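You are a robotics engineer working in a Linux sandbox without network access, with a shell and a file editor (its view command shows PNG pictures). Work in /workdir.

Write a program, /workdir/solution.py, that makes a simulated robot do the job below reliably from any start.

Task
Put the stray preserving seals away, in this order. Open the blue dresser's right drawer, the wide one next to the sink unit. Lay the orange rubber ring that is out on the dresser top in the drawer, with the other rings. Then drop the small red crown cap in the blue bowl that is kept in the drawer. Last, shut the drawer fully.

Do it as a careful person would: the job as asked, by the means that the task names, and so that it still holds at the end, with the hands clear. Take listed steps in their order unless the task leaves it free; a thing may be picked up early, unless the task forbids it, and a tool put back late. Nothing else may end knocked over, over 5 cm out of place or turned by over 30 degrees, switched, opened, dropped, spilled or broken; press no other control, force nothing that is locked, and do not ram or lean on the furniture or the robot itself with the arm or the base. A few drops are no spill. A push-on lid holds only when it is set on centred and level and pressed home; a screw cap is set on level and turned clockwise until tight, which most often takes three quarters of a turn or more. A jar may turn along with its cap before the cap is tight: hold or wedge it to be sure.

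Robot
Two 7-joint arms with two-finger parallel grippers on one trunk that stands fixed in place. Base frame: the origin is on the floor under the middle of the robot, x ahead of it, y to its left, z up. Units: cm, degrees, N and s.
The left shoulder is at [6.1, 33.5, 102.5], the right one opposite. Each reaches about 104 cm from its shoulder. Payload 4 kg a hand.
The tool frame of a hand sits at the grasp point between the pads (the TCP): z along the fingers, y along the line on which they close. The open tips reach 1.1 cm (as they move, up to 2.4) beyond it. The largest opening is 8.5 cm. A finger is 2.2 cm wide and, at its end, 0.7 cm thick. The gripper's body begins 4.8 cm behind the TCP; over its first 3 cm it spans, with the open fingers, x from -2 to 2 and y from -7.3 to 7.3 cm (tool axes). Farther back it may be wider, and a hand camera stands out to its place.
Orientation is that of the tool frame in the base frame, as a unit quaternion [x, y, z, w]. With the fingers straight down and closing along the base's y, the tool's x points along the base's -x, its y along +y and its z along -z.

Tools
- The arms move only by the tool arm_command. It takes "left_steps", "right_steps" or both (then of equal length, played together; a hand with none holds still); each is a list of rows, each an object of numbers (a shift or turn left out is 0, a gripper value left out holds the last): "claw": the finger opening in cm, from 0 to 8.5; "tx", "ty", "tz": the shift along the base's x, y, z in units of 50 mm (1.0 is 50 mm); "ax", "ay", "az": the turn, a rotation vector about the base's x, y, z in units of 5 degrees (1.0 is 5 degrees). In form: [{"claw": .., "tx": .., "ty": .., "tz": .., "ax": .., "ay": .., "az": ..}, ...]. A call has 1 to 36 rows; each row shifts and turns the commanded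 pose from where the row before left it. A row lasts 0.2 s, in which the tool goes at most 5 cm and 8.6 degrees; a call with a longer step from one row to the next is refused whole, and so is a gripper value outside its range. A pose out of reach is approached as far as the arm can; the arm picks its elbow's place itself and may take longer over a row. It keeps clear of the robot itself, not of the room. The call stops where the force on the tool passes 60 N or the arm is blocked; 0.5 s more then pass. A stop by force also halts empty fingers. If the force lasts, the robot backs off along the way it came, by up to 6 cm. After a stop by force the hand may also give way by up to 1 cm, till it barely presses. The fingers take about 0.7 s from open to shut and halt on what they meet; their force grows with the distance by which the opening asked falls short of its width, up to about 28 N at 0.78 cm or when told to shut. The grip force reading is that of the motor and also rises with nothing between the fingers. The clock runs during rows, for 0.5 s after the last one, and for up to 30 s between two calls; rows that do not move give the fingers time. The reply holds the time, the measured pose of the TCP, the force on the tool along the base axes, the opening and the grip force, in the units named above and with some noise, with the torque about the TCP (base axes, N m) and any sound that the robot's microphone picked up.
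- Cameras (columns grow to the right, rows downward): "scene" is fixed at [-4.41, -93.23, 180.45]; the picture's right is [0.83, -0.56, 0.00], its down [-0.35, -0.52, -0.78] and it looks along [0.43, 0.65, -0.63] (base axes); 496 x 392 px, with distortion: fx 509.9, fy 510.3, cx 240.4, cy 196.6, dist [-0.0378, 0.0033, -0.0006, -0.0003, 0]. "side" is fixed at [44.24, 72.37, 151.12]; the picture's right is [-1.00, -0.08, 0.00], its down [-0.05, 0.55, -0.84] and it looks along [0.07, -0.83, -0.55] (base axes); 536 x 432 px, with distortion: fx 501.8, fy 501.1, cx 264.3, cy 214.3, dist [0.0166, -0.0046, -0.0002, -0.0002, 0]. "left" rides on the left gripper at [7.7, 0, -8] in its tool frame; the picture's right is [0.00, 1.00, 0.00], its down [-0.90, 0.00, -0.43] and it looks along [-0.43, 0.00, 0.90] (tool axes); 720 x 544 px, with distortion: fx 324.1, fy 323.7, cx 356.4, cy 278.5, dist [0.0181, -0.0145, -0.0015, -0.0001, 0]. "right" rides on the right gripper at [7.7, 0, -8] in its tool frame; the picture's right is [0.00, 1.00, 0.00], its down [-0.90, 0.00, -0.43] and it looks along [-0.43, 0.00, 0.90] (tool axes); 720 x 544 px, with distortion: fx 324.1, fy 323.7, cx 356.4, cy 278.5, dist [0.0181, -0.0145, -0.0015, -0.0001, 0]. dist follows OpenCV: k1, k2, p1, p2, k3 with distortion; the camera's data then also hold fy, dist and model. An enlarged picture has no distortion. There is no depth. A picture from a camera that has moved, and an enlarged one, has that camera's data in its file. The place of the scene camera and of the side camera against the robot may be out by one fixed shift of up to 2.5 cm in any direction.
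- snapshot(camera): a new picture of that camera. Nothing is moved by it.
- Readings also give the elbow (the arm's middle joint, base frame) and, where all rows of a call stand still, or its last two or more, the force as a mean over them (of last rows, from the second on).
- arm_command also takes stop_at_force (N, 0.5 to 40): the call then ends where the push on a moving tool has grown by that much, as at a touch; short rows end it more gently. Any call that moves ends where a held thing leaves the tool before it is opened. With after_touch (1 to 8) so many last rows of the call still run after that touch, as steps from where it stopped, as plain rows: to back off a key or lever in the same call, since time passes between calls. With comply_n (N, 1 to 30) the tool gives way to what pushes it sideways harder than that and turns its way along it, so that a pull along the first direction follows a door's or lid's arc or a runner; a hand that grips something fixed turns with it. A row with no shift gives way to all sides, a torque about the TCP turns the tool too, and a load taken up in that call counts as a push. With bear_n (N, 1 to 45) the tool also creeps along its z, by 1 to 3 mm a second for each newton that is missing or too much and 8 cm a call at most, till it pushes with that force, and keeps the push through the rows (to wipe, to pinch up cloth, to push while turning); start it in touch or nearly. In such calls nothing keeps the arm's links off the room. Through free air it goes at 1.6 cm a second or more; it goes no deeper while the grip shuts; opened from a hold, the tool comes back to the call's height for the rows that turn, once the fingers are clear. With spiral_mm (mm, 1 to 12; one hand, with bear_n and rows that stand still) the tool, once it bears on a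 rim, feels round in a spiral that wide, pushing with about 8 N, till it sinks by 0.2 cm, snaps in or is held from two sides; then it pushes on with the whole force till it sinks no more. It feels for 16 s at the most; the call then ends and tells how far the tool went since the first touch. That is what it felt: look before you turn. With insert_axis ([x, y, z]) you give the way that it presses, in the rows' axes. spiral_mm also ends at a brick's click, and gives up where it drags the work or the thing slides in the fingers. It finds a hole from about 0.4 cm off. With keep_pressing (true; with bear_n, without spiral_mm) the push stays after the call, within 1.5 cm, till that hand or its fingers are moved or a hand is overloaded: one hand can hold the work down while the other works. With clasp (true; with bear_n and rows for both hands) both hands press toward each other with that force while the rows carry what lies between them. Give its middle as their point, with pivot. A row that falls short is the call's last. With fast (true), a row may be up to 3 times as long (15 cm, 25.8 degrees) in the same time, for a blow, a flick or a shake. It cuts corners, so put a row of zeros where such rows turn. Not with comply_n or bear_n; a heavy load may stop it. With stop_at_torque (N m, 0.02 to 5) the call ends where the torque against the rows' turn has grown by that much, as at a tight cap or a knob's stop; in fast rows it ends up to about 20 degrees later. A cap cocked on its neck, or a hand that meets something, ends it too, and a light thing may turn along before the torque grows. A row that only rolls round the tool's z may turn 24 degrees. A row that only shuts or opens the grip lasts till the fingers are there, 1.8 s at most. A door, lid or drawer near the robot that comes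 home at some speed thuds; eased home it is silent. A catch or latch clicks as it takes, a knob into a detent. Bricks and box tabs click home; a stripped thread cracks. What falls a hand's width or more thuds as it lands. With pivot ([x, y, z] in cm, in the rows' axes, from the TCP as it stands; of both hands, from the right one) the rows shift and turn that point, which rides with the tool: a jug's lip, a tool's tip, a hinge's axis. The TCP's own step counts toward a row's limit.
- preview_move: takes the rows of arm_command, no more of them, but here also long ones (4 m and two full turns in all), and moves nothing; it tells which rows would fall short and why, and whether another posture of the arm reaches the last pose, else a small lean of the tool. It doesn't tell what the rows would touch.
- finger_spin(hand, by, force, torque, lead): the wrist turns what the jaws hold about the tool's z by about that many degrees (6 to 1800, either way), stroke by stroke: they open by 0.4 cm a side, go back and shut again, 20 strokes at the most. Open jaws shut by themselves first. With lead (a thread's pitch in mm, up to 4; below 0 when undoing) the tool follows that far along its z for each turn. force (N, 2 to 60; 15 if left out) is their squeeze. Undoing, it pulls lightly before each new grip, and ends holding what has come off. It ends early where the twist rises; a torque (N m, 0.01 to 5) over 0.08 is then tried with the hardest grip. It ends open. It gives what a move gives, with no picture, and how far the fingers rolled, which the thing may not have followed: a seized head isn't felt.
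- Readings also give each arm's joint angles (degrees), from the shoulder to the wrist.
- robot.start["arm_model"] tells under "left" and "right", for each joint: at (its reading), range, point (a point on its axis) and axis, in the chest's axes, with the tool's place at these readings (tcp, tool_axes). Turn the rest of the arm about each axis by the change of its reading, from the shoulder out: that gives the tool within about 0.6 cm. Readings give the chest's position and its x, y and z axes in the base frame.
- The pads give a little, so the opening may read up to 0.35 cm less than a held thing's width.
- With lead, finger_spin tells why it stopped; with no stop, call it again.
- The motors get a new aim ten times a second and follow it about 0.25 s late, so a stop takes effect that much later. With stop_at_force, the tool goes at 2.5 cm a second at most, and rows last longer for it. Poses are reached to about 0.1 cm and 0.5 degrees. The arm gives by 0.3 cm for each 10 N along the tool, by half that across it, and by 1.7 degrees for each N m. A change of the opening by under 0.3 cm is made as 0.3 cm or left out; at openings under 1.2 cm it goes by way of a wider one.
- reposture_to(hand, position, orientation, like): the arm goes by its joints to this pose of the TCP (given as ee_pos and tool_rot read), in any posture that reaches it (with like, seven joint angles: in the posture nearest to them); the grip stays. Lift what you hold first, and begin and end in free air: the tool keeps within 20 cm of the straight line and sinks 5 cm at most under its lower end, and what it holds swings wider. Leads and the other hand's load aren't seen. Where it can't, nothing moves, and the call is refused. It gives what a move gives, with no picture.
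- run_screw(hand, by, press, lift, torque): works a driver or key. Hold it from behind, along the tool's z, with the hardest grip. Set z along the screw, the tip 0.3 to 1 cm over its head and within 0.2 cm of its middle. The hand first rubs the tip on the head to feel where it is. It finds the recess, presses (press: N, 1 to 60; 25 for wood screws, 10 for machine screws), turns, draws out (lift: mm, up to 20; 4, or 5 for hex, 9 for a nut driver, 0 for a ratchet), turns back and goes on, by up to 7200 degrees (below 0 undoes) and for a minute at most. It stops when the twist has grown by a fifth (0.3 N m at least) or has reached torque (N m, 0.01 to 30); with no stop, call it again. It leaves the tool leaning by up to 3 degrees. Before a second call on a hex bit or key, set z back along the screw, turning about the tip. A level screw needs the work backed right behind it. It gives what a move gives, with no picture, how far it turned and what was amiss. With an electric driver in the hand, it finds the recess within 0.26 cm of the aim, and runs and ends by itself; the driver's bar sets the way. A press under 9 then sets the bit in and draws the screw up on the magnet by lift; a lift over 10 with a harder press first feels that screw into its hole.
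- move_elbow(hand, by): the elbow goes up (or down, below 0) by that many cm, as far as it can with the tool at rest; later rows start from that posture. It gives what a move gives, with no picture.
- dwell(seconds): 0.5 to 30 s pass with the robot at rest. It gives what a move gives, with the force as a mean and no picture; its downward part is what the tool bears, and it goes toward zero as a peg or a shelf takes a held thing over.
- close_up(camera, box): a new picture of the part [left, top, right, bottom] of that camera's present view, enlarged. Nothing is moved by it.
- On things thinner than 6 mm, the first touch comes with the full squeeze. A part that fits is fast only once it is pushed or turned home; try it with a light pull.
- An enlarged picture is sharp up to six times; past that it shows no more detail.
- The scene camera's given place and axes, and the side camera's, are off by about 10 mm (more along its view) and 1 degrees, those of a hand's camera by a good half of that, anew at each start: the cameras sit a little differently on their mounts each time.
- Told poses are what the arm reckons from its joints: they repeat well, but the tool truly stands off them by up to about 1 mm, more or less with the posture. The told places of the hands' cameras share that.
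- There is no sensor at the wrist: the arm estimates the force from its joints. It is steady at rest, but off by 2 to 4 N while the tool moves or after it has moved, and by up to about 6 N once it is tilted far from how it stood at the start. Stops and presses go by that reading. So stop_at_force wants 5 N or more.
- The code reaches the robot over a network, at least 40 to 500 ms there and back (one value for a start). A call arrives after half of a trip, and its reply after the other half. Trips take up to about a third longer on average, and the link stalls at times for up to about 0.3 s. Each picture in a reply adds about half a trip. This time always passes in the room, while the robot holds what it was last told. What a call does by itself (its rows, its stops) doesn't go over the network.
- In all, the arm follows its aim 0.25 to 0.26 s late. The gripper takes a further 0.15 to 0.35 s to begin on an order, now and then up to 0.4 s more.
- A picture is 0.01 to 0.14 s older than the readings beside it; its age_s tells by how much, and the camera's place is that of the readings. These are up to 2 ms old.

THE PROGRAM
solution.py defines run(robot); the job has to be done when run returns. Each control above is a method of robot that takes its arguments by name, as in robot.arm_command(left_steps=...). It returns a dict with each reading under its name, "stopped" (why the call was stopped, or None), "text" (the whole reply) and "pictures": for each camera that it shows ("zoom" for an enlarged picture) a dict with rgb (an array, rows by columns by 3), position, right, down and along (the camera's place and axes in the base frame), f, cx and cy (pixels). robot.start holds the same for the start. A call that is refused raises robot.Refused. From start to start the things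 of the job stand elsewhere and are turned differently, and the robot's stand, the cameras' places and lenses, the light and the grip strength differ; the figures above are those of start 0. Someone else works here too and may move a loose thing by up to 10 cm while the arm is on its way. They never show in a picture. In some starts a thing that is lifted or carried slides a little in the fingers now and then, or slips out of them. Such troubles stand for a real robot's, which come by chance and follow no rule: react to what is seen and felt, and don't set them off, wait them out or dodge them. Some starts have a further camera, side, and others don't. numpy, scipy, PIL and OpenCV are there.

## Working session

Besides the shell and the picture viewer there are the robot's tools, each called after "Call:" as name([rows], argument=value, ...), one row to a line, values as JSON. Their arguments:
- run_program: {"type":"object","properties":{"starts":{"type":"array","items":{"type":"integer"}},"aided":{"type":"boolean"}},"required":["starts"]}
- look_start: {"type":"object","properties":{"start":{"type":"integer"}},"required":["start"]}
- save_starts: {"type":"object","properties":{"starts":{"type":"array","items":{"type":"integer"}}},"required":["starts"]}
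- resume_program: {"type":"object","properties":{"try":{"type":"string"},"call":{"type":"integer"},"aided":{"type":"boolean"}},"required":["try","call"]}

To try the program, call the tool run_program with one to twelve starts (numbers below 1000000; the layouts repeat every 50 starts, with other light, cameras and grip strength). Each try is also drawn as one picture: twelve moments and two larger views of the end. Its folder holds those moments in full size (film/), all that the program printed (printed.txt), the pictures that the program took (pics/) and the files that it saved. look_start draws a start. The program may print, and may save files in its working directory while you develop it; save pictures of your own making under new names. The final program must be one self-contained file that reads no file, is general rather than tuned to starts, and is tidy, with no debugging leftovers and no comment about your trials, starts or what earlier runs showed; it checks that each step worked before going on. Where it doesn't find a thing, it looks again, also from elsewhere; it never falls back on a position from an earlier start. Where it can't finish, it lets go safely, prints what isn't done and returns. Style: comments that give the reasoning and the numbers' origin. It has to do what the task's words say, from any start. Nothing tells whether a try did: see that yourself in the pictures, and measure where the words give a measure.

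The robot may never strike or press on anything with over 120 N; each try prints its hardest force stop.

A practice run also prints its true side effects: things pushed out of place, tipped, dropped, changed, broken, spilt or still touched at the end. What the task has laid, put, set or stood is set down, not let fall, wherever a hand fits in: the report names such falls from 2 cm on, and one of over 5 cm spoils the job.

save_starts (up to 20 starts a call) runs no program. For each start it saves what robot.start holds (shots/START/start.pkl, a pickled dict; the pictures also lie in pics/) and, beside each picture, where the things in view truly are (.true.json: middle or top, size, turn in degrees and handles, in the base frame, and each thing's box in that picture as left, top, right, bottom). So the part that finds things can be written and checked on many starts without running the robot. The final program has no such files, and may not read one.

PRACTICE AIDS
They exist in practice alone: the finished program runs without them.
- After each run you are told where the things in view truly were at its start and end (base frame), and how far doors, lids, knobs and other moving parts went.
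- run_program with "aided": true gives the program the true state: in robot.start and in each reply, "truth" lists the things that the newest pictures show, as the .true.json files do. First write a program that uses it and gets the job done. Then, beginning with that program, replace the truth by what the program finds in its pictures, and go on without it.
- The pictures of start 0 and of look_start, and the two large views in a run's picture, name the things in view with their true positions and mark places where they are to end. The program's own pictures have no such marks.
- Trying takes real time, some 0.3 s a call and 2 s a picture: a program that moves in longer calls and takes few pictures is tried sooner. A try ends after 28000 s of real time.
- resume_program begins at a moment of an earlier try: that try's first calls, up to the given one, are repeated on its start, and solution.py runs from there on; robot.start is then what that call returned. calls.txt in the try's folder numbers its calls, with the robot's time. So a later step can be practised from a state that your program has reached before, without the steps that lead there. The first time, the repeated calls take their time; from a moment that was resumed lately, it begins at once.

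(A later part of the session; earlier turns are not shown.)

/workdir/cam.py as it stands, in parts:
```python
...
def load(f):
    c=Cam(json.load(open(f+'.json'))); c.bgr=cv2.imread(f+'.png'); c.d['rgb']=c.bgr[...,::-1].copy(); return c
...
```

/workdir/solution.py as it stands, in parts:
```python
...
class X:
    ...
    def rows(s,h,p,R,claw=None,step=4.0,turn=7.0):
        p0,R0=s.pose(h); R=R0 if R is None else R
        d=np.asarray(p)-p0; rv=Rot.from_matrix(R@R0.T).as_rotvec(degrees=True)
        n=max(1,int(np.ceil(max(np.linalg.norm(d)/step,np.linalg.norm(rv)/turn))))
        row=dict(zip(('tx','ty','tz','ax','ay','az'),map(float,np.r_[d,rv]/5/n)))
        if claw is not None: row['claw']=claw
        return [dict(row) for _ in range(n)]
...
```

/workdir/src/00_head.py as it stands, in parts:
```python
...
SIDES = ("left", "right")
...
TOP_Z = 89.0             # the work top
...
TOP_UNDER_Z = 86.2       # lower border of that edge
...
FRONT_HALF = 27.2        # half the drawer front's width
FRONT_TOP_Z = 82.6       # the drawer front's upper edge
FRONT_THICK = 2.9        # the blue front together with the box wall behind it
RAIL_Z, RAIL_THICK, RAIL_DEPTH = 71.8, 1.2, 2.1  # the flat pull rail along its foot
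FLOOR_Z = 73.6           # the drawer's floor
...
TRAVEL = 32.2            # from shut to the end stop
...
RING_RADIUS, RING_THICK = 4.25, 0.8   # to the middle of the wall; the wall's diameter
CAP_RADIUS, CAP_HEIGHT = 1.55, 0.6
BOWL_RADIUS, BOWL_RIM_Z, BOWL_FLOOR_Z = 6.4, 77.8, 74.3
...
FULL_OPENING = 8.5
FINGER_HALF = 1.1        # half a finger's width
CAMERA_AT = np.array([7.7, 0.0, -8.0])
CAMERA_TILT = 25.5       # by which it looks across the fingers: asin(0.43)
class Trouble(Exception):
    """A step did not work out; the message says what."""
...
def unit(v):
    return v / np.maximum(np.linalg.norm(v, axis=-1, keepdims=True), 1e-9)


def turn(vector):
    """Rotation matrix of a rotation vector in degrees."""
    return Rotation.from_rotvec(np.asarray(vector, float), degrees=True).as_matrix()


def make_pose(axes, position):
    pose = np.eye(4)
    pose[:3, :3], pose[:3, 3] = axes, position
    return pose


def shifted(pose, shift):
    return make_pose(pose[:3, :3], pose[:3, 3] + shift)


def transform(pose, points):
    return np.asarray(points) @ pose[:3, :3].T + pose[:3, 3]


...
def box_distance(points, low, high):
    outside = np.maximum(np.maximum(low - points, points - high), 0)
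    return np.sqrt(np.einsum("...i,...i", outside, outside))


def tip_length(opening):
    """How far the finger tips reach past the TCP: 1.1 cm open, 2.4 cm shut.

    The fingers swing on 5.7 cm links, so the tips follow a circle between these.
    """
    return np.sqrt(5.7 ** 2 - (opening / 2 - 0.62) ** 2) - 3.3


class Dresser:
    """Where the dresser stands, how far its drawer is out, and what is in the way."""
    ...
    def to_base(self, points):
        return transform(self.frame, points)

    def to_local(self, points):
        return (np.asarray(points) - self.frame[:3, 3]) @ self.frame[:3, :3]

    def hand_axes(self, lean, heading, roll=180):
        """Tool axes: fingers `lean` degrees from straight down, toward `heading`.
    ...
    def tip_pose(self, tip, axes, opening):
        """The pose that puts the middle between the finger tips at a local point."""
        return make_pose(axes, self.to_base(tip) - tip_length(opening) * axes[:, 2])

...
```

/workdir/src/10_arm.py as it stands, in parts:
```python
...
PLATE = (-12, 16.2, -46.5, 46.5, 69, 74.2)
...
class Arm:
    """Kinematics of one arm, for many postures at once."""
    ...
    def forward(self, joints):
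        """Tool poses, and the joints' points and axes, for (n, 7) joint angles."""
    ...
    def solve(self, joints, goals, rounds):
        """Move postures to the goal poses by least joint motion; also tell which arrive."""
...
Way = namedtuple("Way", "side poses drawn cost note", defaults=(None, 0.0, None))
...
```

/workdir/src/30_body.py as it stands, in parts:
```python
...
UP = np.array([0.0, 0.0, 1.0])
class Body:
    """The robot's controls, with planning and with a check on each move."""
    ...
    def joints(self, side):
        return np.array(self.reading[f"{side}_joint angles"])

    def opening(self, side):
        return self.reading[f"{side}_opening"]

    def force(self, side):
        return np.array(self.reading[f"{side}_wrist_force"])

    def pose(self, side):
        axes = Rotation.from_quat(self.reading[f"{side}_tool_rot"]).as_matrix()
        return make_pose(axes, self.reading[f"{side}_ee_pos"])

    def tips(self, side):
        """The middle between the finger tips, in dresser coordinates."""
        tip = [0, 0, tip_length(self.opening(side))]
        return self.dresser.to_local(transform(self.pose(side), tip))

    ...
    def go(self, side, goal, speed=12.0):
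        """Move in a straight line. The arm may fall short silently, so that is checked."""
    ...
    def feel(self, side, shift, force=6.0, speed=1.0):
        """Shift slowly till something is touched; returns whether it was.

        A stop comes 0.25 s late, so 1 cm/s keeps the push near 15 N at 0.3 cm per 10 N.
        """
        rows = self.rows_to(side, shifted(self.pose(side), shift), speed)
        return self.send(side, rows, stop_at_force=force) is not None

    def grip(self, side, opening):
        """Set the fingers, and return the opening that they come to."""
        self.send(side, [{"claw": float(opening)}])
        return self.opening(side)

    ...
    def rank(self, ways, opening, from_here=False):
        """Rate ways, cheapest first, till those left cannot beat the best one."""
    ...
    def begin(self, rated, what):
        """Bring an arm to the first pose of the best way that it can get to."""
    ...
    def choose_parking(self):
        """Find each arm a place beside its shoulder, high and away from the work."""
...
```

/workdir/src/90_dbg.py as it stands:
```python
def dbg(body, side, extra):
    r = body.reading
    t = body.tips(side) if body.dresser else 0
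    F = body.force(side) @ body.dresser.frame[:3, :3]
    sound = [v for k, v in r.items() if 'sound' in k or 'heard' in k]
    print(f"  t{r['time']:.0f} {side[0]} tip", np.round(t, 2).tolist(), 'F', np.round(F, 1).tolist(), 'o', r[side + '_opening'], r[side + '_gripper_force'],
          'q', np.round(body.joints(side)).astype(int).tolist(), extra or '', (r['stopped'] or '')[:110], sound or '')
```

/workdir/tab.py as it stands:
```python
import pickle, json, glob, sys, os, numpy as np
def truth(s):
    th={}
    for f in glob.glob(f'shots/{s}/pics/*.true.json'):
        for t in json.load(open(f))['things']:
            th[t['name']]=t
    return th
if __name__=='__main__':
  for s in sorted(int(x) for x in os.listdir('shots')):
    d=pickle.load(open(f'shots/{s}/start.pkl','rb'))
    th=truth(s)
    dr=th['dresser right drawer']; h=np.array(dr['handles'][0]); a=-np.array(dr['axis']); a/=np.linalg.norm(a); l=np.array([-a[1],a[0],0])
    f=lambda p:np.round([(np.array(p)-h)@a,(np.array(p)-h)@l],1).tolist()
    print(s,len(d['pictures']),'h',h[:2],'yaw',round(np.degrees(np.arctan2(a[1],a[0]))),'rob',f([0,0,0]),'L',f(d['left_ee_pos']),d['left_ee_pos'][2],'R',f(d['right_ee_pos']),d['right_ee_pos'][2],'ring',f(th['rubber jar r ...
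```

```bash
cd /workdir; cat > src/50_job.py <<'E'
# ----------------------------------------------------------------------------
# The job
# ----------------------------------------------------------------------------

RAIL_OPENING = 3.2    # 1 cm of play on either side of the rail
RING_OPENING = 3.2    # the same around the ring's wall
CAP_OPENING = 5.2     # and around the cap
FIRST_PULL = 10.0     # makes a gap in which the shut fingers have 2 cm on either side
HOVER = 5.0           # the last look is taken from this far back along the fingers
CARRY_Z = TOP_Z + 3   # things are carried low, so that one that slips hardly falls
HEADINGS = (0, -15, 15, -30, 30, -45, 45)


def widest_opening(dresser):
    """How far to open: 1.2 cm short of the end stop, or of the robot's own plate."""
    rail = np.linspace([-RAIL_DEPTH, -FRONT_HALF, RAIL_Z], [-RAIL_DEPTH, FRONT_HALF, RAIL_Z], 110)
    plate = np.array(PLATE)
    for drawn in np.arange(0, TRAVEL - 1.2, 0.25):
        ahead = dresser.to_base(rail - [drawn, 0, 0])
        if box_distance(ahead, plate[::2], plate[1::2]).min() < 1.2:
            break
    return float(drawn)


class Job:
    def __init__(self, robot):
        self.body = Body(robot)
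        self.eyes = Eyes(self.body)
        self.dresser = None

    # -- looking -------------------------------------------------------------

    def look(self, target, lean, distance, what, heading=0):
        """Aim a hand camera at a local point, with the hand held about as asked."""
        ways = []
        tilt = np.radians(CAMERA_TILT)
        for side, more, aside, farther in itertools.product(SIDES, (0, -8, 8), HEADINGS, (0, -5, 5)):
            axes = self.dresser.hand_axes(lean + more, heading + aside)
            back = CAMERA_AT + (distance + farther) * np.array([-np.sin(tilt), 0, np.cos(tilt)])
            pose = make_pose(axes, self.dresser.to_base(target) - axes @ back)
            cost = abs(more) / 12 + abs(aside) / 15 + abs(farther) / 8
            ways.append(Way(side, [pose, pose], cost=cost, note=(more, aside, farther)))
        way = self.body.begin(self.body.rank(ways, FULL_OPENING), f"look at {what}")
        return self.eyes.snapshot(way.side)

    def look_at_top(self, y=5.0, heading=0):
        # Aimed at the front edge, the whole top lies in the picture's upper half,
        # which the fingers do not hide.
        return self.look([-3, y, TOP_UNDER_Z], 60, 40, "the dresser top", heading)

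    def look_in_drawer(self, y=0.0, lean=15):
        # For the same reason this is aimed at the drawer's front wall.
        return self.look([4 - self.dresser.drawn, y, FLOOR_Z], lean, 36, "the drawer")

    def find_dresser(self):
        self.dresser = self.body.dresser = self.eyes.find_dresser()
        self.body.choose_parking()
        self.eyes.refine_dresser(self.look_at_top())

    # -- the drawer ----------------------------------------------------------

    def pull_rail(self):
        """Pinch the rail from above and below, and draw the drawer out a hand's width.

        The rail has no gap behind it, so the fingers have to lie level. A level hand
        would soon back into the robot's plate, which is why this pull is short.
        """
        body, dresser = self.body, self.dresser
        inward, start = dresser.inward, dresser.drawn
        ways = []
        for side, y, heading, roll in itertools.product(
                SIDES, range(-22, 23, 4), HEADINGS + (-55, 55), (-90, 90)):
            corner = FINGER_HALF * abs(np.sin(np.radians(heading)))
            held = dresser.tip_pose([-start - corner - 0.3, y, RAIL_Z],
                                    dresser.hand_axes(90, heading, roll), RAIL_OPENING)
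            out = shifted(held, (start - FIRST_PULL) * inward)
            poses = [shifted(held, -4.5 * inward), held, out, shifted(out, -3 * inward)]
            ways.append(Way(side, poses, [start, start, FIRST_PULL, FIRST_PULL],
                            abs(heading) / 25 + abs(y) / 25, (corner, y, heading, roll)))
        way = body.begin(body.rank(ways, RAIL_OPENING), "the drawer's rail")
        side = way.side
        body.grip(side, RAIL_OPENING)
        self.eyes.snapshot(side)
        body.go(side, shifted(way.poses[1], -1.2 * inward))
        if not body.feel(side, 3.0 * inward):
            raise Trouble("the drawer's front was not where it was seen")
        print('FRONT', body.tips(side)[0] + way.note[0])
        body.go(side, shifted(body.pose(side), -0.35 * inward))
        body.grip(side, 0)
        held = body.pose(side)
        body.go(side, shifted(held, (start - FIRST_PULL) * inward), speed=5)
        dresser.drawn = FIRST_PULL
        body.grip(side, RAIL_OPENING)
        body.go(side, shifted(body.pose(side), -3 * inward))

    def pull_front(self):
        """Hook the shut fingers behind the drawer's front, from above, and draw it wide."""
        body, dresser = self.body, self.dresser
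        inward, start, wide = dresser.inward, dresser.drawn, widest_opening(dresser)
        ways = []
        for side, y, lean, heading, roll in itertools.product(
                SIDES, range(-16, 17, 8), (0, 12, 24), (0, -45, 45, -90, 90), (0, 180)):
            axes = dresser.hand_axes(lean, heading, roll)
            # 2.8 cm under the front's upper edge is still 2 cm over the bowl's rim.
            depth = 2.8
            behind = FRONT_THICK + FINGER_HALF + depth * (axes[:, 2] @ inward) / -axes[2, 2]
            hooked = dresser.tip_pose([behind + 1.0 - start, y, FRONT_TOP_Z - depth], axes, 0)
            out = shifted(hooked, (start - wide - 1.0) * inward)
            poses = [shifted(hooked, -6 * axes[:, 2]), hooked, out,
                     shifted(out, 1.5 * inward - 6 * axes[:, 2])]
            ways.append(Way(side, poses, [start, start, wide, wide],
                            abs(y) / 20 + abs(lean - 12) / 30 + abs(heading) / 150, (y, lean, heading, roll)))
        way = body.begin(body.rank(ways, 0), "the drawer's front")
        side = way.side
        body.grip(side, 0)
        self.eyes.snapshot(side)
        body.go(side, way.poses[1], speed=4)
        body.go(side, way.poses[2], speed=5)
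        body.go(side, shifted(body.pose(side), 1.5 * inward))
        body.go(side, way.poses[3])
        dresser.drawn = wide
        print('WIDE', wide)
        body.grip(side, FULL_OPENING)

    def push_front(self, until):
        """Push the drawer in with the shut finger tips, till it is `until` cm out."""
        body, dresser = self.body, self.dresser
        inward, start = dresser.inward, dresser.drawn
        ways = []
        for side, y, lean, heading, roll in itertools.product(
                SIDES, range(-18, 19, 9), (20, 35, 50, 65), (0, -30, 30, -60, 60), (0, 180)):
            axes = dresser.hand_axes(lean, heading, roll)
            corner = FINGER_HALF * abs(axes[:, 0] @ inward) + 0.7 * abs(axes[:, 1] @ inward)
            touching = dresser.tip_pose([-start - corner, y, FRONT_TOP_Z - 3], axes, 0)
            home = shifted(touching, (start - until) * inward)
            poses = [shifted(touching, 5 * UP - 2.5 * inward), shifted(touching, -2.5 * inward),
                     touching, home, shifted(home, -5 * inward)]
            ways.append(Way(side, poses, [start, start, start, until, until],
                            abs(y) / 20 + abs(lean - 50) / 30 + abs(heading) / 60, (corner, y, lean, heading, roll)))
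        way = body.begin(body.rank(ways, 0), "push the drawer")
        side = way.side
        body.grip(side, 0)
        body.go(side, way.poses[1])
        if until > 0:
            body.go(side, way.poses[3], speed=5)
        else:
            body.go(side, shifted(way.poses[3], -1.5 * inward), speed=5)
            body.feel(side, 3 * inward, force=12)
            print('SHUT AT', body.tips(side)[0] + way.note[0])
        dresser.drawn = until
        body.go(side, way.poses[4])
        body.grip(side, FULL_OPENING)

    # -- picking up and setting down -----------------------------------------

    def pinch_pose(self, point, lean, heading, opening):
        """The pose whose lowest finger corners stand on a surface, around a local point.

        A leaning pad meets a flat thing only with a triangle at its lower corner;
        the middle of that triangle, at half the thing's height, is put on the point.
        """
        sin, cos = np.sin(np.radians(lean)), np.cos(np.radians(lean))
        middle = (min(0.3 * cos / max(sin, 1e-3), 2 * FINGER_HALF * cos) - 0.3 * sin / cos) / 2
        ahead = np.array([np.cos(np.radians(heading)), np.sin(np.radians(heading)), 0])
        tip = point + (FINGER_HALF * cos - middle) * ahead + FINGER_HALF * sin * UP
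        return self.dresser.tip_pose(tip, self.dresser.hand_axes(lean, heading), opening)

    def ring_pose(self, centre, wall, lean, heading):
        """Pinch the ring's left (+1) or right (-1) wall, where the jaws cross it squarely."""
        left = np.array([-np.sin(np.radians(heading)), np.cos(np.radians(heading)), 0])
        return self.pinch_pose(centre + wall * RING_RADIUS * left, lean, heading, RING_THICK)

    def at_height(self, pose, z, lean=0):
        """The pose raised till the finger tips are at height z."""
        return shifted(pose, (z - transform(pose, [0, 0, tip_length(0)])[2]) * UP)

    def pinch(self, side, pose, opening, width):
        """From the hover, go down around a thing, feel the surface and shut the fingers."""
        body = self.body
        longer = (tip_length(width) - tip_length(opening)) * pose[:3, 2]
        body.go(side, shifted(pose, longer + 0.7 * UP), speed=6)
        touched = body.feel(side, -1.4 * UP)
        print('TOUCH', touched, np.round(body.pose(side)[:3, 3] - pose[:3, 3] - longer, 2))
        # The tips come forward as they shut; this keeps them 0.5 mm off the surface.
        body.go(side, shifted(body.pose(side), 0.05 * UP - longer))
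        self.eyes.snapshot(side)
        return body.grip(side, 0)

    def ring_ways(self, centre, spots, leans):
        ways = []
        for wall, lean, heading in itertools.product((-1, 1), leans, HEADINGS):
            grasp = self.ring_pose(centre, wall, lean, heading)
            hover = shifted(grasp, -HOVER * grasp[:3, 2])
            lifted = shifted(hover, 0)
            for (spot, price), swing in itertools.product(spots, (0, -30, 30)):
                laid = self.ring_pose(spot, wall, lean, heading + swing)
                over = self.at_height(laid, CARRY_Z + 1)
                away = shifted(laid, 12 * UP) if spot[2] < TOP_Z else shifted(laid, -HOVER * laid[:3, 2])
                cost = price + lean / 30 + abs(heading) / 45 + abs(swing) / 60
                ways += [Way(side, [hover, grasp, lifted, over, laid, away], None, cost, (wall, lean, heading, swing, spot))
                         for side in SIDES]
        return ways

    def move_ring(self, way):
        body, side = self.body, way.side
        body.grip(side, RING_OPENING)
        self.eyes.snapshot(side)
        print('GRIP', self.pinch(side, way.poses[1], RING_OPENING, RING_THICK))
        body.go(side, shifted(body.pose(side), 1.5 * UP), speed=5)
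        body.go(side, way.poses[2], speed=6)
        self.eyes.snapshot(side)
        body.go(side, way.poses[3], speed=10)
        self.eyes.snapshot(side)
        body.robot.snapshot(camera='scene')
        body.go(side, shifted(way.poses[4], 0.8 * UP), speed=8)
        self.eyes.snapshot(side)
        print('SET', body.feel(side, -1.5 * UP), np.round(body.pose(side)[:3, 3] - way.poses[4][:3, 3], 2))
        body.go(side, shifted(body.pose(side), 0.1 * UP))
        body.grip(side, 2.4)
        body.go(side, shifted(body.pose(side), 2 * UP), speed=6)
        body.go(side, way.poses[5])
        self.eyes.snapshot(side)
        body.grip(side, FULL_OPENING)

    def lay_ring(self):
        body = self.body
        spots = self.eyes.free_spots(self.look_in_drawer())
        centre = self.eyes.find_ring(self.look_at_top())
        rated = body.rank(self.ring_ways(centre, spots, (0, 10, 20)), RING_OPENING)
        if not rated or rated[0][0] > 7:
            stages = [(np.array([x, y, TOP_Z]), abs(y - centre[1]) / 20 + (x - 5) / 5) for x in (5,) for y in range(-10, 31, 10)]
            self.move_ring(body.begin(body.rank(self.ring_ways(centre, stages, (20, 30, 40, 50, 57)), RING_OPENING), "the ring"))
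            centre = self.eyes.find_ring(self.look_at_top())
            rated = body.rank(self.ring_ways(centre, spots, (0, 10, 20, 30)), RING_OPENING)
        self.move_ring(body.begin(rated, "the ring"))

    def drop_cap(self):
        body, dresser = self.body, self.dresser
        bowl = self.eyes.find_bowl(self.look_in_drawer())
        centre = self.eyes.find_cap(self.look_at_top())
        ways = []
        for lean, heading in itertools.product((0, 10, 20, 30, 40, 50, 57), HEADINGS):
            grasp = self.pinch_pose(centre, lean, heading, 2 * CAP_RADIUS)
            hover = shifted(grasp, -HOVER * grasp[:3, 2])
            for end_lean, swing, short in itertools.product((30, 45, 58), (0, -30, 30), (0, 2, 3.5)):
                point = bowl + [-short, 0, 0.7 + 0.4 * short + max(0, end_lean - 30) / 25]
                low = self.pinch_pose(point, end_lean, heading + swing, 2 * CAP_RADIUS)
                along = low[:3, 2]
                outside = shifted(low, along * 8 / along[2])
                over = self.at_height(shifted(outside, -2 * dresser.inward), CARRY_Z + 1)
                cost = lean / 25 + abs(heading) / 45 + abs(swing) / 60 + short / 1.5 + (end_lean - 30) / 25
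                ways += [Way(side, [hover, grasp, hover, over, outside, low], None, cost, (lean, heading, end_lean, swing, short)) for side in SIDES]
        way = body.begin(body.rank(ways, CAP_OPENING), "the cap")
        side = way.side
        body.grip(side, CAP_OPENING)
        self.eyes.snapshot(side)
        print('GRIP', self.pinch(side, way.poses[1], CAP_OPENING, 2 * CAP_RADIUS))
        body.go(side, shifted(body.pose(side), 1.5 * UP), speed=5)
        body.go(side, way.poses[2], speed=6)
        self.eyes.snapshot(side)
        body.go(side, way.poses[3], speed=10)
        body.go(side, way.poses[4], speed=10)
        self.eyes.snapshot(side)
        body.go(side, way.poses[5], speed=6)
        self.eyes.snapshot(side)
        body.grip(side, 4.2)
        body.go(side, way.poses[4])
        self.eyes.snapshot(side)
        body.go(side, way.poses[3])
        body.grip(side, FULL_OPENING)


def run(robot):
    job = Job(robot)
    job.find_dresser()
    job.pull_rail()
    job.pull_front()
    job.lay_ring()
    job.drop_cap()
    job.look_in_drawer()
    job.push_front(14)
    job.push_front(0)
    job.look_at_top()


E
cat > src/40_eyes_aided.py <<'E'
class Eyes:
    def __init__(self, body):
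        self.body = body; self.truth = body.robot.start['truth']; self.n = 0
    def snapshot(self, side):
        r = self.body.robot.snapshot(camera=side); self.truth = r['truth']; self.n += 1
        d = self.body.dresser
        rec = dict(side=side, picture=r['pictures'].get(side), pose=self.body.pose(side), opening=self.body.opening(side), truth=r['truth'], place=d.place.copy(), drawn=d.drawn)
        if rec['picture'] is not None:
            import pickle; pickle.dump(rec, open('view%02d.pkl' % self.n, 'wb'))
        print('SNAP', self.n, [t['now'] for t in r['truth'] if t['name'] == 'dresser right drawer' and 'now' in t],
              [(t['name'][:5], np.round(d.to_local(t['centre']), 1).tolist(), t['tilt']) for t in r['truth'] if t['name'] == 'red crown cap' or (t['name'] == 'rubber jar ring' and t['centre'][2] > 74.2)])
    def find_dresser(self):
        d = [t for t in self.truth if t['name'] == 'dresser right drawer' and 'axis' in t][0]
        a = unit(-np.array(d['axis'])); o = np.array(d['handles'][0]) + 1.5 * a
        return Dresser(o[0], o[1], np.degrees(np.arctan2(a[1], a[0])))
    def refine_dresser(self, view): pass
    def things(self, name): return [self.body.dresser.to_local(t['centre']) for t in self.truth if t['name'] == name]
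    def find_ring(self, view): return np.r_[[p for p in self.things('rubber jar ring') if p[2] > 85][0][:2], TOP_Z]
    def find_cap(self, view): return np.r_[self.things('red crown cap')[0][:2], TOP_Z]
    def find_bowl(self, view): return np.r_[self.things('kernel bowl')[0][:2], BOWL_FLOOR_Z]
    def free_spots(self, view):
        d = self.body.dresser.drawn
        rings = np.array([p for p in self.things('rubber jar ring') if p[2] < 80]); clips = np.array(self.things('jar spring clip')); bowl = self.things('kernel bowl')
        print('CONTENTS rings', np.round(rings[:, :2] + [d, 0], 1).tolist(), 'bowl', np.round(np.array(bowl)[:, :2] + [d, 0], 1).tolist() if bowl else None, 'clips', np.round(clips[:, :2] + [d, 0], 1).tolist())
        out = []
        for x in np.arange(-d + 2.9 + 5.6, -6.5, 1):
            for y in np.arange(-18, 18.1, 1):
                p = np.array([x, y]); r = np.linalg.norm(rings[:, :2] - p, axis=1).min()
                if r > 10 and np.linalg.norm(clips[:, :2] - p, axis=1).min() > 8 and all(np.linalg.norm(b[:2] - p) > 13 for b in bowl):
                    out.append((np.array([x, y, FLOOR_Z]), (r - 10) / 3))
        out.sort(key=lambda s: s[1]); keep = []
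        for s in out:
            if all(np.linalg.norm(s[0] - k[0]) > 3 for k in keep): keep.append(s)
        return keep[:5]


E
cat > fake.py <<'E'
"""kinematic stand-in for the robot, to test the planner on all layouts"""
import sys, pickle, time, io, contextlib, numpy as np
from tab import truth
G={}; exec(open('solution.py').read(),G); globals().update({k:v for k,v in G.items() if not k.startswith('__')})
class Fake:
    class Refused(Exception): pass
    def __init__(s,n):
        s.start=pickle.load(open(f'shots/{n}/start.pkl','rb')); th=truth(n); s.th=th
        s.arms={k:Arm(k,s.start) for k in SIDES}; s.q={k:np.array(s.start[k+'_joint angles']) for k in SIDES}; s.o={k:8.5 for k in SIDES}
        s.start['truth']=list(th.values()); s.calls=0
    def read(s,stopped=None):
        r=dict(stopped=stopped,time=0,pictures={}); s.calls+=1
        for k in SIDES:
            P=s.arms[k].forward(s.q[k][None])[0][0]
            r.update({k+'_ee_pos':P[:3,3],k+'_tool_rot':Rotation.from_matrix(P[:3,:3]).as_quat(),k+'_opening':s.o[k],k+'_gripper_force':0,k+'_wrist_force':[0,0,0],k+'_joint angles':s.q[k].copy()})
        return r
    def snapshot(s,camera):
        d=s.job.dresser; T=list(s.th.values())
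        f=lambda n,x,y,z:dict(name=n,centre=d.to_base([x-d.drawn,y,z]),tilt=0)
        T+=[f('rubber jar ring',*p,73.9) for p in((13.6,4.9),(25.7,2.6),(21,12.4),(28,18.5))]+[f('kernel bowl',24.8,-13.4,75.7)]+[f('jar spring clip',*p,74) for p in((6.7,-10.6),(6.7,-15),(10,-18.6),(13,-10.7),(14,-7.6),(14,-15))]
        return dict(truth=T,pictures={})
    def reposture_to(s,hand,position,orientation,like): s.q[hand]=np.array(like); return s.read()
    def arm_command(s,stop_at_force=None,**k):
        (h,rows),=k.items(); h=h[:-6]; a=s.arms[h]; P=a.forward(s.q[h][None])[0][0]
        if stop_at_force: rows=rows[:len(rows)//2]
        for r in rows:
            if 'claw' in r:
                if r['claw']==2.4: s.th['rubber jar ring']['centre']=s.job.dresser.to_base(s.way.note[4]+[0,0,.3])
                s.o[h]=r['claw']; continue
            P=make_pose(turn([5*r[c] for c in('ax','ay','az')])@P[:3,:3],P[:3,3]+[5*r[c] for c in('tx','ty','tz')])
            s.q[h]=a.solve(s.q[h][None],P[None],2)[0][0]
        return s.read('touch' if stop_at_force else None)
oldinit=Job.__init__; oldb=Body.begin
def init(j,r): oldinit(j,r); r.job=j
def beg(b,*a): w=oldb(b,*a); b.robot.way=w; return w
Job.__init__=init; Body.begin=beg
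for n in map(int,sys.argv[2:]):
    r=Fake(n); t=time.time(); out=io.StringIO()
    try:
        with contextlib.redirect_stdout(out): run(r)
        res='ok'
    except Trouble as e: res='TROUBLE '+str(e)
    L=[l for l in out.getvalue().split('\n') if l.startswith('PLAN')]
    if sys.argv[1]=='v': print('\n'.join(l.replace('np.float64','').replace('array','') for l in L))
    import re
    print(n,res,'%.0fs'%(time.time()-t),r.calls,'calls',' '.join(re.search(r'(left|right) ([\d.]+)',l).group(1)[0]+re.search(r'(left|right) ([\d.]+)',l).group(2)[:3]+('*' if not l.endswith(' 2') else '') for l in L),flush=True)
E
cat src/00_head.py src/10_arm.py src/20_camera.py src/30_body.py src/40_eyes_aided.py src/50_job.py src/90_dbg.py > solution.py; OMP_NUM_THREADS=1 python3 fake.py v 0 16
```

```text
PLAN look at the dresser top right 1.19 (0, 0, 0) [ 17.  22. -71. 120. -95. -82.  54.] 2
PLAN the drawer's rail right 4.51 ((0.7778174593052023), -10, -45, -90) [  59.   90.   11.   81. -105.  -82.  -78.] 2
0 TROUBLE no clear way to the drawer's front 2s 22 calls r1.1 r4.5
PLAN look at the dresser top right 2.46 (-8, 0, 0) [-146.  -24.  116.  102. -107.  -88.   64.] None
PLAN look at the dresser top left 2.51 (-8, 0, -5) [  10.   19.  -79.  122. -106.  -78.   57.] 3
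16 TROUBLE no clear way to the drawer's rail 5s 11 calls r2.4* l2.5*
```

```bash
cd /workdir; python3 - <<'E'
s=open('src/50_job.py').read()
s=s.replace("FIRST_PULL = 10.0 ","FIRST_PULL = 8.5 ")
s=s.replace('''        for side, y, heading, roll in itertools.product(
                SIDES, range(-22, 23, 4), HEADINGS + (-55, 55), (-90, 90)):
            corner = FINGER_HALF * abs(np.sin(np.radians(heading)))
            held = dresser.tip_pose([-start - corner - 0.3, y, RAIL_Z],
                                    dresser.hand_axes(90, heading, roll), RAIL_OPENING)
''','''        for side, y, lean, heading, roll in itertools.product(
                SIDES, range(-21, 22, 7), (90, 82, 75), HEADINGS + (-54, 54), (-90, 90)):
            axes = dresser.hand_axes(lean, heading, roll)
            corner = FINGER_HALF * abs(axes[:, 0] @ inward) + (RAIL_OPENING / 2 + 0.7) * abs(axes[:, 1] @ inward)
            held = dresser.tip_pose([-start - corner - 0.3, y, RAIL_Z + 0.7 * axes[2, 2]], axes, RAIL_OPENING)
''').replace("abs(heading) / 25 + abs(y) / 25, (corner, y, heading, roll)","abs(heading) / 40 + abs(y) / 25 + (90 - lean) / 7, (corner, y, lean, heading, roll)")
s=s.replace("shifted(out, -3 * inward)]","shifted(out, -2.6 * inward)]").replace("shifted(body.pose(side), -3 * inward))","shifted(body.pose(side), -2.6 * inward))")
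s=s.replace("depth = 2.8","depth = 2.0").replace("(0, 12, 24), (0, -45, 45, -90, 90)","(10, 20, 30), (0, -20, 20, -45, 45)").replace("abs(lean - 12) / 30","abs(lean - 20) / 30").replace("behind + 1.0 - start","behind + 0.8 - start").replace("wide - 1.0) * inward","wide - 0.8) * inward")
open('src/50_job.py','w').write(s)
E
cat > mk.sh <<'E'
cat src/00_head.py src/10_arm.py src/20_camera.py src/30_body.py src/40_eyes_aided.py src/50_job.py src/90_dbg.py > solution.py
E
sh mk.sh; export OMP_NUM_THREADS=1; python3 fake.py v 0 16 & python3 fake.py v 1 25 > /tmp/b; wait; cat /tmp/b
```

```text
PLAN look at the dresser top right 1.19 (0, 0, 0) [ 17.  22. -71. 120. -95. -82.  54.] 2
PLAN the drawer's rail right 3.64 ((0.7778174593052024), -7, 90, 45, 90) [-24.  94. -11. 110.  67. -88. 116.] 4
PLAN the drawer's front left 4.75 (0, 10, 0, 0) [ 24.  62. -52.  50.  54.  79. 117.] 3
PLAN look at the drawer right 0.83 (0, 0, 0) [  6.  14. -46. 108.  26.  55. -64.] 2
PLAN look at the dresser top right 0.43 (0, 0, 0) [  32.   13.  -48.  120.   80.   69. -124.] 2
PLAN the ring left 2.25 (1, 40, 0, 0, ([ 5., 20., 89.])) [ 48.  67.  81.  64. -78.  54.  19.] 5
PLAN look at the dresser top right 1.17 (0, 0, 0) [ 17.  22. -71. 120. -95. -82.  54.] 2
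PLAN the ring left 1.6 (-1, 10, 0, 0, ([-19.5,  16. ,  73.6])) [ 23.  49.  -6.  47.   9.  75. -28.] 2
PLAN look at the drawer left 0.2 (0, 0, 0) [ 57.  27.  -3.  82.  16.  63. -67.] 2
PLAN look at the dresser top left 1.03 (-8, 0, 0) [  53.   17.  -20.   98.   64.   64. -101.] 2
PLAN the cap left 2.08 (30, 0, 30, 0, 0) [ 21.  57. -38.  47.  56.  65. -55.] 2
PLAN look at the drawer left 0.22 (0, 0, 0) [ 33.  35. -46.  81.  41.  73. -85.] 2
PLAN push the drawer left 1.27 ((0.9010672487178912), 0, 35, 0, 180) [  63.   39.  -30.  108.   67.   60. -135.] 2
PLAN push the drawer left 0.18 ((0.7070663706551933), 0, 50, 0, 180) [  59.   45.  -16.  105.   88.   57. -140.] 2
PLAN look at the dresser top left 1.01 (-8, 0, 0) [  52.   17.  -21.   98.   64.   64. -101.] 2
0 ok 9s 157 calls r1.1 r3.6* l4.7* r0.8 r0.4 l2.2* r1.1 l1.6 l0.2 l1.0 l2.0 l0.2 l1.2 l0.1 l1.0
PLAN look at the dresser top right 2.46 (-8, 0, 0) [-146.  -24.  116.  102. -107.  -88.   64.] None
PLAN look at the dresser top left 2.51 (-8, 0, -5) [  10.   19.  -79.  122. -106.  -78.   57.] 3
PLAN the drawer's rail right 7.91 ((1.2398177345769108), 0, 75, -54, -90) [ 79.  92.  30.  45.  28.  91. 138.] 3
PLAN the drawer's front right 4.67 (0, 10, 0, 0) [ 12.  48. -54.  86.  51.  65. 103.] 3
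PLAN look at the drawer right 0.85 (0, 0, 0) [ 21.  23. -61. 103.  38.  67. -96.] 2
PLAN look at the dresser top right 1.55 (-8, 0, 0) [  47.   21.  -49.   99.   68.   84. -114.] 2
PLAN the ring left 3.55 (-1, 50, 0, 30, ([ 5., 30., 89.])) [-22.  53. -61.  95. 110.  46. -90.] 4
PLAN look at the dresser top left 1.52 (-8, 0, -5) [  10.   21.  -82.  121.   75.   81. -124.] 2
PLAN the ring left 2.39 (-1, 20, 0, 30, ([-19.5,  16. ,  73.6])) [-37.  51. -87.  99.  70.  72. -62.] 2
PLAN look at the drawer left 0.2 (0, 0, 0) [  10.   34.  -84.  106.   50.   78. -108.] 2
PLAN look at the dresser top left 1.49 (-8, 0, -5) [  11.   17.  -77.  121.   73.   76. -122.] 2
PLAN the cap left 2.47 (30, 0, 30, 0, 0) [ -1.  54. -64.  72.  76.  67. -68.] 2
PLAN look at the drawer left 0.23 (0, 0, 0) [  10.   33.  -83.  106.   49.   76. -107.] 2
PLAN push the drawer left 2.46 ((0.9010672487178912), -18, 35, 0, 180) [  68.   52.  -49.   92.   71.   83. -141.] 2
PLAN push the drawer left 1.05 ((0.7070663706551933), -9, 50, 0, 180) [  56.   49.  -38.  112.   88.   77. -150.] 2
PLAN look at the dresser top left 2.02 (-8, 0, -5) [  32.    7.  -47.  122.   67.   63. -117.] 2
16 ok 13s 140 calls r2.4* l2.5* r7.9* r4.6* r0.8 r1.5 l3.5* l1.5 l2.3 l0.2 l1.4 l2.4 l0.2 l2.4 l1.0 l2.0
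PLAN look at the dresser top right 1.31 (0, 0, 0) [ 49.  42. -57.  87. 103.  61. -96.] 2
PLAN the drawer's rail left 1.68 ((0.2847009496127734), -7, 90, 15, -90) [ 40.  89.   3.  96.  80.  86. -95.] 3
PLAN the drawer's front left 4.98 (-8, 10, 0, 180) [-21.  33. -30. 100.  32.  49. -70.] 3
PLAN look at the drawer left 0.19 (0, 0, 0) [-25.   3. -35. 116.  18.  53. -64.] 2
PLAN look at the dresser top right 1.18 (0, 0, 0) [ 49.  42. -57.  87. 103.  61. -96.] 2
PLAN the ring left 2.93 (-1, 10, 30, 30, ([-13.5,  14. ,  73.6])) [-54.  30. -43.  92.  32.  64. -74.] 2
PLAN look at the drawer left 0.29 (0, 0, 0) [-47.   6. -60. 116.  22.  54. -69.] 2
PLAN look at the dresser top right 1.18 (0, 0, 0) [ 49.  42. -57.  87. 103.  61. -96.] 2
PLAN the cap left 6.0 (40, 0, 45, 0, 3.5) [-73.  41. -62. 106.  90.  43. -82.] 4
PLAN look at the drawer left 0.41 (0, 0, 0) [-60.  30. -96. 116.  47.  72. -98.] 2
PLAN push the drawer right 1.23 ((0.7070663706551934), 0, 50, 0, 180) [ 36.  78. -81. 105. -49. -86.  78.] 3
PLAN push the drawer right 0.13 ((0.7070663706551934), 0, 50, 0, 180) [ 36.  80. -80.  90. -50. -76.  89.] 2
PLAN look at the dresser top right 0.23 (0, 0, 0) [ 42.  61. -88.  87. -59. -85.  93.] 2
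1 ok 9s 135 calls r1.3 l1.6* l4.9* l0.1 r1.1 l2.9 l0.2 r1.1 l6.0* l0.4 r1.2* r0.1 r0.2
PLAN look at the dresser top left 1.0 (0, 0, 0) [ 50.  12.  -5. 117. -96. -47.  63.] 2
PLAN the drawer's rail left 1.22 ((5.107025913275721e-16), -7, 90, 0, -90) [ 63.  92.  18.  76. -66. -68.  93.] 2
PLAN the drawer's front left 4.66 (0, 10, 0, 180) [  15.   65.  -52.   41. -127.  -80.  133.] 4
PLAN look at the drawer left 0.08 (0, 0, 0) [   9.   37.  -59.   85. -133.  -72.  105.] 2
PLAN look at the dresser top left 0.37 (0, 0, 0) [  3.  29. -72. 115. -84. -75.  63.] 2
PLAN the ring left 1.95 (1, 40, 0, 0, ([ 5., 10., 89.])) [ -1.  64. -60.  52. -98. -57. 127.] 2
PLAN look at the dresser top left 0.33 (0, 0, 0) [  7.  24. -63. 115. -87. -68.  62.] 2
PLAN the ring left 2.44 (-1, 20, 0, 30, ([-19.5,  16. ,  73.6])) [  11.   64.  -59.   33. -117.  -81.  141.] 2
PLAN look at the drawer left 0.18 (0, 0, 0) [   6.   41.  -67.   84. -127.  -76.  102.] 2
PLAN look at the dresser top left 0.33 (0, 0, 0) [  3.  29. -72. 115. -84. -75.  63.] 2
PLAN the cap left 3.21 (57, 0, 30, 0, 0) [ -6.  68. -52.  56. -75. -38. 109.] 2
PLAN look at the drawer left 0.22 (0, 0, 0) [   5.   46.  -75.   84. -121.  -81.   98.] 2
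PLAN push the drawer left 0.93 ((0.7070663706551933), -9, 50, 0, 180) [ 49.  52. -45. 111. -87. -81.  33.] 2
PLAN push the drawer left 0.18 ((0.7070663706551933), 0, 50, 0, 180) [ 26.  49. -39. 112. -71. -63.  43.] 2
PLAN look at the dresser top left 0.27 (0, 0, 0) [ 19.  17. -45. 116. -91. -59.  62.] 2
25 ok 8s 118 calls l1.0 l1.2 l4.6* l0.0 l0.3 l1.9 l0.3 l2.4 l0.1 l0.3 l3.2 l0.2 l0.9 l0.1 l0.2
```

Call:
run_program(starts=[0], aided=true)

```text
start 0: the program ran to its end; ended at 372 s after 192 calls; force stops 0; side effects: none; picture: runs/008_start0/film.png
truly, at the start (base frame, cm): dresser right drawer middle [79.5, -9.2, 75.0], slid to 0.0 (shut 0.0, open 32.2); rubber jar ring middle [87.3, 8.8, 89.3], turned 66.0 degrees; red crown cap middle [77.6, -2.7, 89.3], turned -135.0 degrees
truly, at the end (base frame, cm): dresser right drawer middle [79.5, -9.2, 75.0], slid to -0.0 (shut 0.0, open 32.2); rubber jar ring middle [76.5, 7.5, 73.9], turned 74.0 degrees; red crown cap middle [89.9, -24.7, 74.3], turned -135.0 degrees
truly, parts that move: dresser right drawer slides from 0 (shut) to 322 (open) mm: 0 at the start, 0 to 296.7 on the way, -0 at the end; descaler spray trigger turns from 0 (shut) to 22 (open) degrees: -0 at the start, -0 to -0 on the way, -0 at the end; dresser upper right door turns from 0 (shut) to 95 (open) degrees: 0 at the start, 0 to 0 on the way, 0 at the end; dresser right door turns from 0 (shut) to 95 (open) degrees: 0 at the start, 0 to 0 on the way, -0 at the end; sink drawer slides from 0 (shut) to 334 (open) mm: 0 at the start, 0 to 0 on the way, 0 at the end; sink left door turns from 0 (shut) to 95 (open) degrees: 0 at the start, 0 to 0 on the way, 0 at the end; sink middle door turns from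 0 (shut) to 95 (open) degrees: 0 at the start, 0 to 0 on the way, 0 at the end; dresser upper left door turns from 0 (shut) to 95 (open) degrees: 0 at the start, 0 to 0 on the way, 0 at the end
7 0.0 q [45, 38, -42, 95, 54, 70, -110] hop err 2.9  
  t333 l tip [-35.12, 0.03, 85.66] F [2.6, -0.7, -1.2] o 8.47 0.1 q [54, 44, -45, 108, 74, 70, -138] hop err 2.7  
  t334 l tip [-35.12, 0.03, 85.64] F [2.0, 0.5, -2.3] o 8.47 0.0 q [54, 44, -45, 108, 74, 70, -139]   
  t336 l tip [-34.4, 0.02, 84.6] F [2.1, 0.6, -2.3] o 0.0 22.4 q [54, 44, -45, 108, 74, 70, -139]   
  t338 l tip [-34.45, -0.1, 79.55] F [2.1, -0.7, 0.2] o 0.0 23.0 q [56, 49, -41, 109, 79, 67, -146]   
  t342 l tip [-14.95, 0.09, 79.53] F [-2.2, -3.3, -1.0] o 0.0 17.9 q [37, 52, -37, 97, 85, 57, -122]   
  t344 l tip [-19.7, 0.07, 79.66] F [1.3, -0.2, 0.7] o 0.0 22.4 q [41, 51, -38, 102, 85, 60, -128]   
  t346 l tip [-20.43, 0.04, 80.65] F [1.4, 0.1, 0.8] o 8.51 0.2 q [41, 51, -38, 101, 84, 60, -128]   
  t348 r tip [-46.52, -52.8, 111.64] F [-1.6, -0.1, 2.0] o 3.19 0.1 q [-44, -1, 24, 90, 0, 91, 68] hop err 12.8  
PLAN push the drawer left 0.17 (np.float64(0.7070663706551933), 0, 50, 0, 180) [  49.   49.  -32.  105.   94.   67. -139.] 2
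  t350 l tip [-18.2, 0.02, 85.44] F [0.6, -0.8, 0.1] o 8.51 0.0 q [49, 48, -31, 105, 93, 66, -140] hop err 1.1  
  t351 l tip [-18.2, 0.0, 85.4] F [0.9, -2.0, 0.1] o 8.51 0.2 q [50, 49, -31, 105, 93, 67, -139]   
  t353 l tip [-17.22, -0.0, 84.58] F [1.1, -2.1, -0.1] o 0.0 20.4 q [50, 49, -31, 105, 93, 67, -139]   
  t355 l tip [-17.21, -0.04, 79.55] F [1.0, -0.3, 0.9] o 0.0 20.9 q [51, 54, -28, 105, 98, 66, -146]   
  t359 l tip [-2.2, -0.05, 79.58] F [-2.0, -0.9, -1.3] o 0.0 19.9 q [40, 58, -24, 90, 101, 54, -130]   
  t362 l tip [-0.78, 0.03, 79.66] F [-2.1, -0.3, -0.8] o 0.0 18.1 q [39, 58, -24, 88, 101, 54, -128] {'stop_at_force': 12} stopped in row 12 (left hand): the force on the tool changed by as much as was asked; the commanded pose now l 
SHUT AT -0.07212046811006945
  t363 l tip [-5.64, -0.04, 79.59] F [1.1, -2.5, 0.4] o 0.0 20.3 q [42, 56, -24, 94, 101, 57, -134]   
  t365 l tip [-6.61, -0.05, 80.36] F [1.3, -1.8, 0.1] o 8.47 0.0 q [42, 57, -24, 94, 101, 56, -133]   
  t367 r tip [-46.52, -52.79, 111.64] F [-1.3, -1.0, 1.8] o 3.19 0.0 q [-44, -1, 24, 90, 0, 91, 68] hop err 12.8  
PLAN look at the dresser top left 0.27 (0, 0, 0) [  51.   22.  -34.  107.   79.   74. -121.] 2
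  t370 l tip [-21.67, 5.03, 107.92] F [0.8, -1.4, -2.3] o 8.47 0.1 q [51, 21, -33, 107, 78, 74, -121] hop err 0.6  
  t371 l tip [-21.56, 4.98, 107.88] F [1.4, -0.1, -1.8] o 8.47 0.0 q [51, 22, -33, 108, 79, 74, -122]   
SNAP 28 [-0.0] [('red c', [25.4, -15.5, 74.3], 0)]
```

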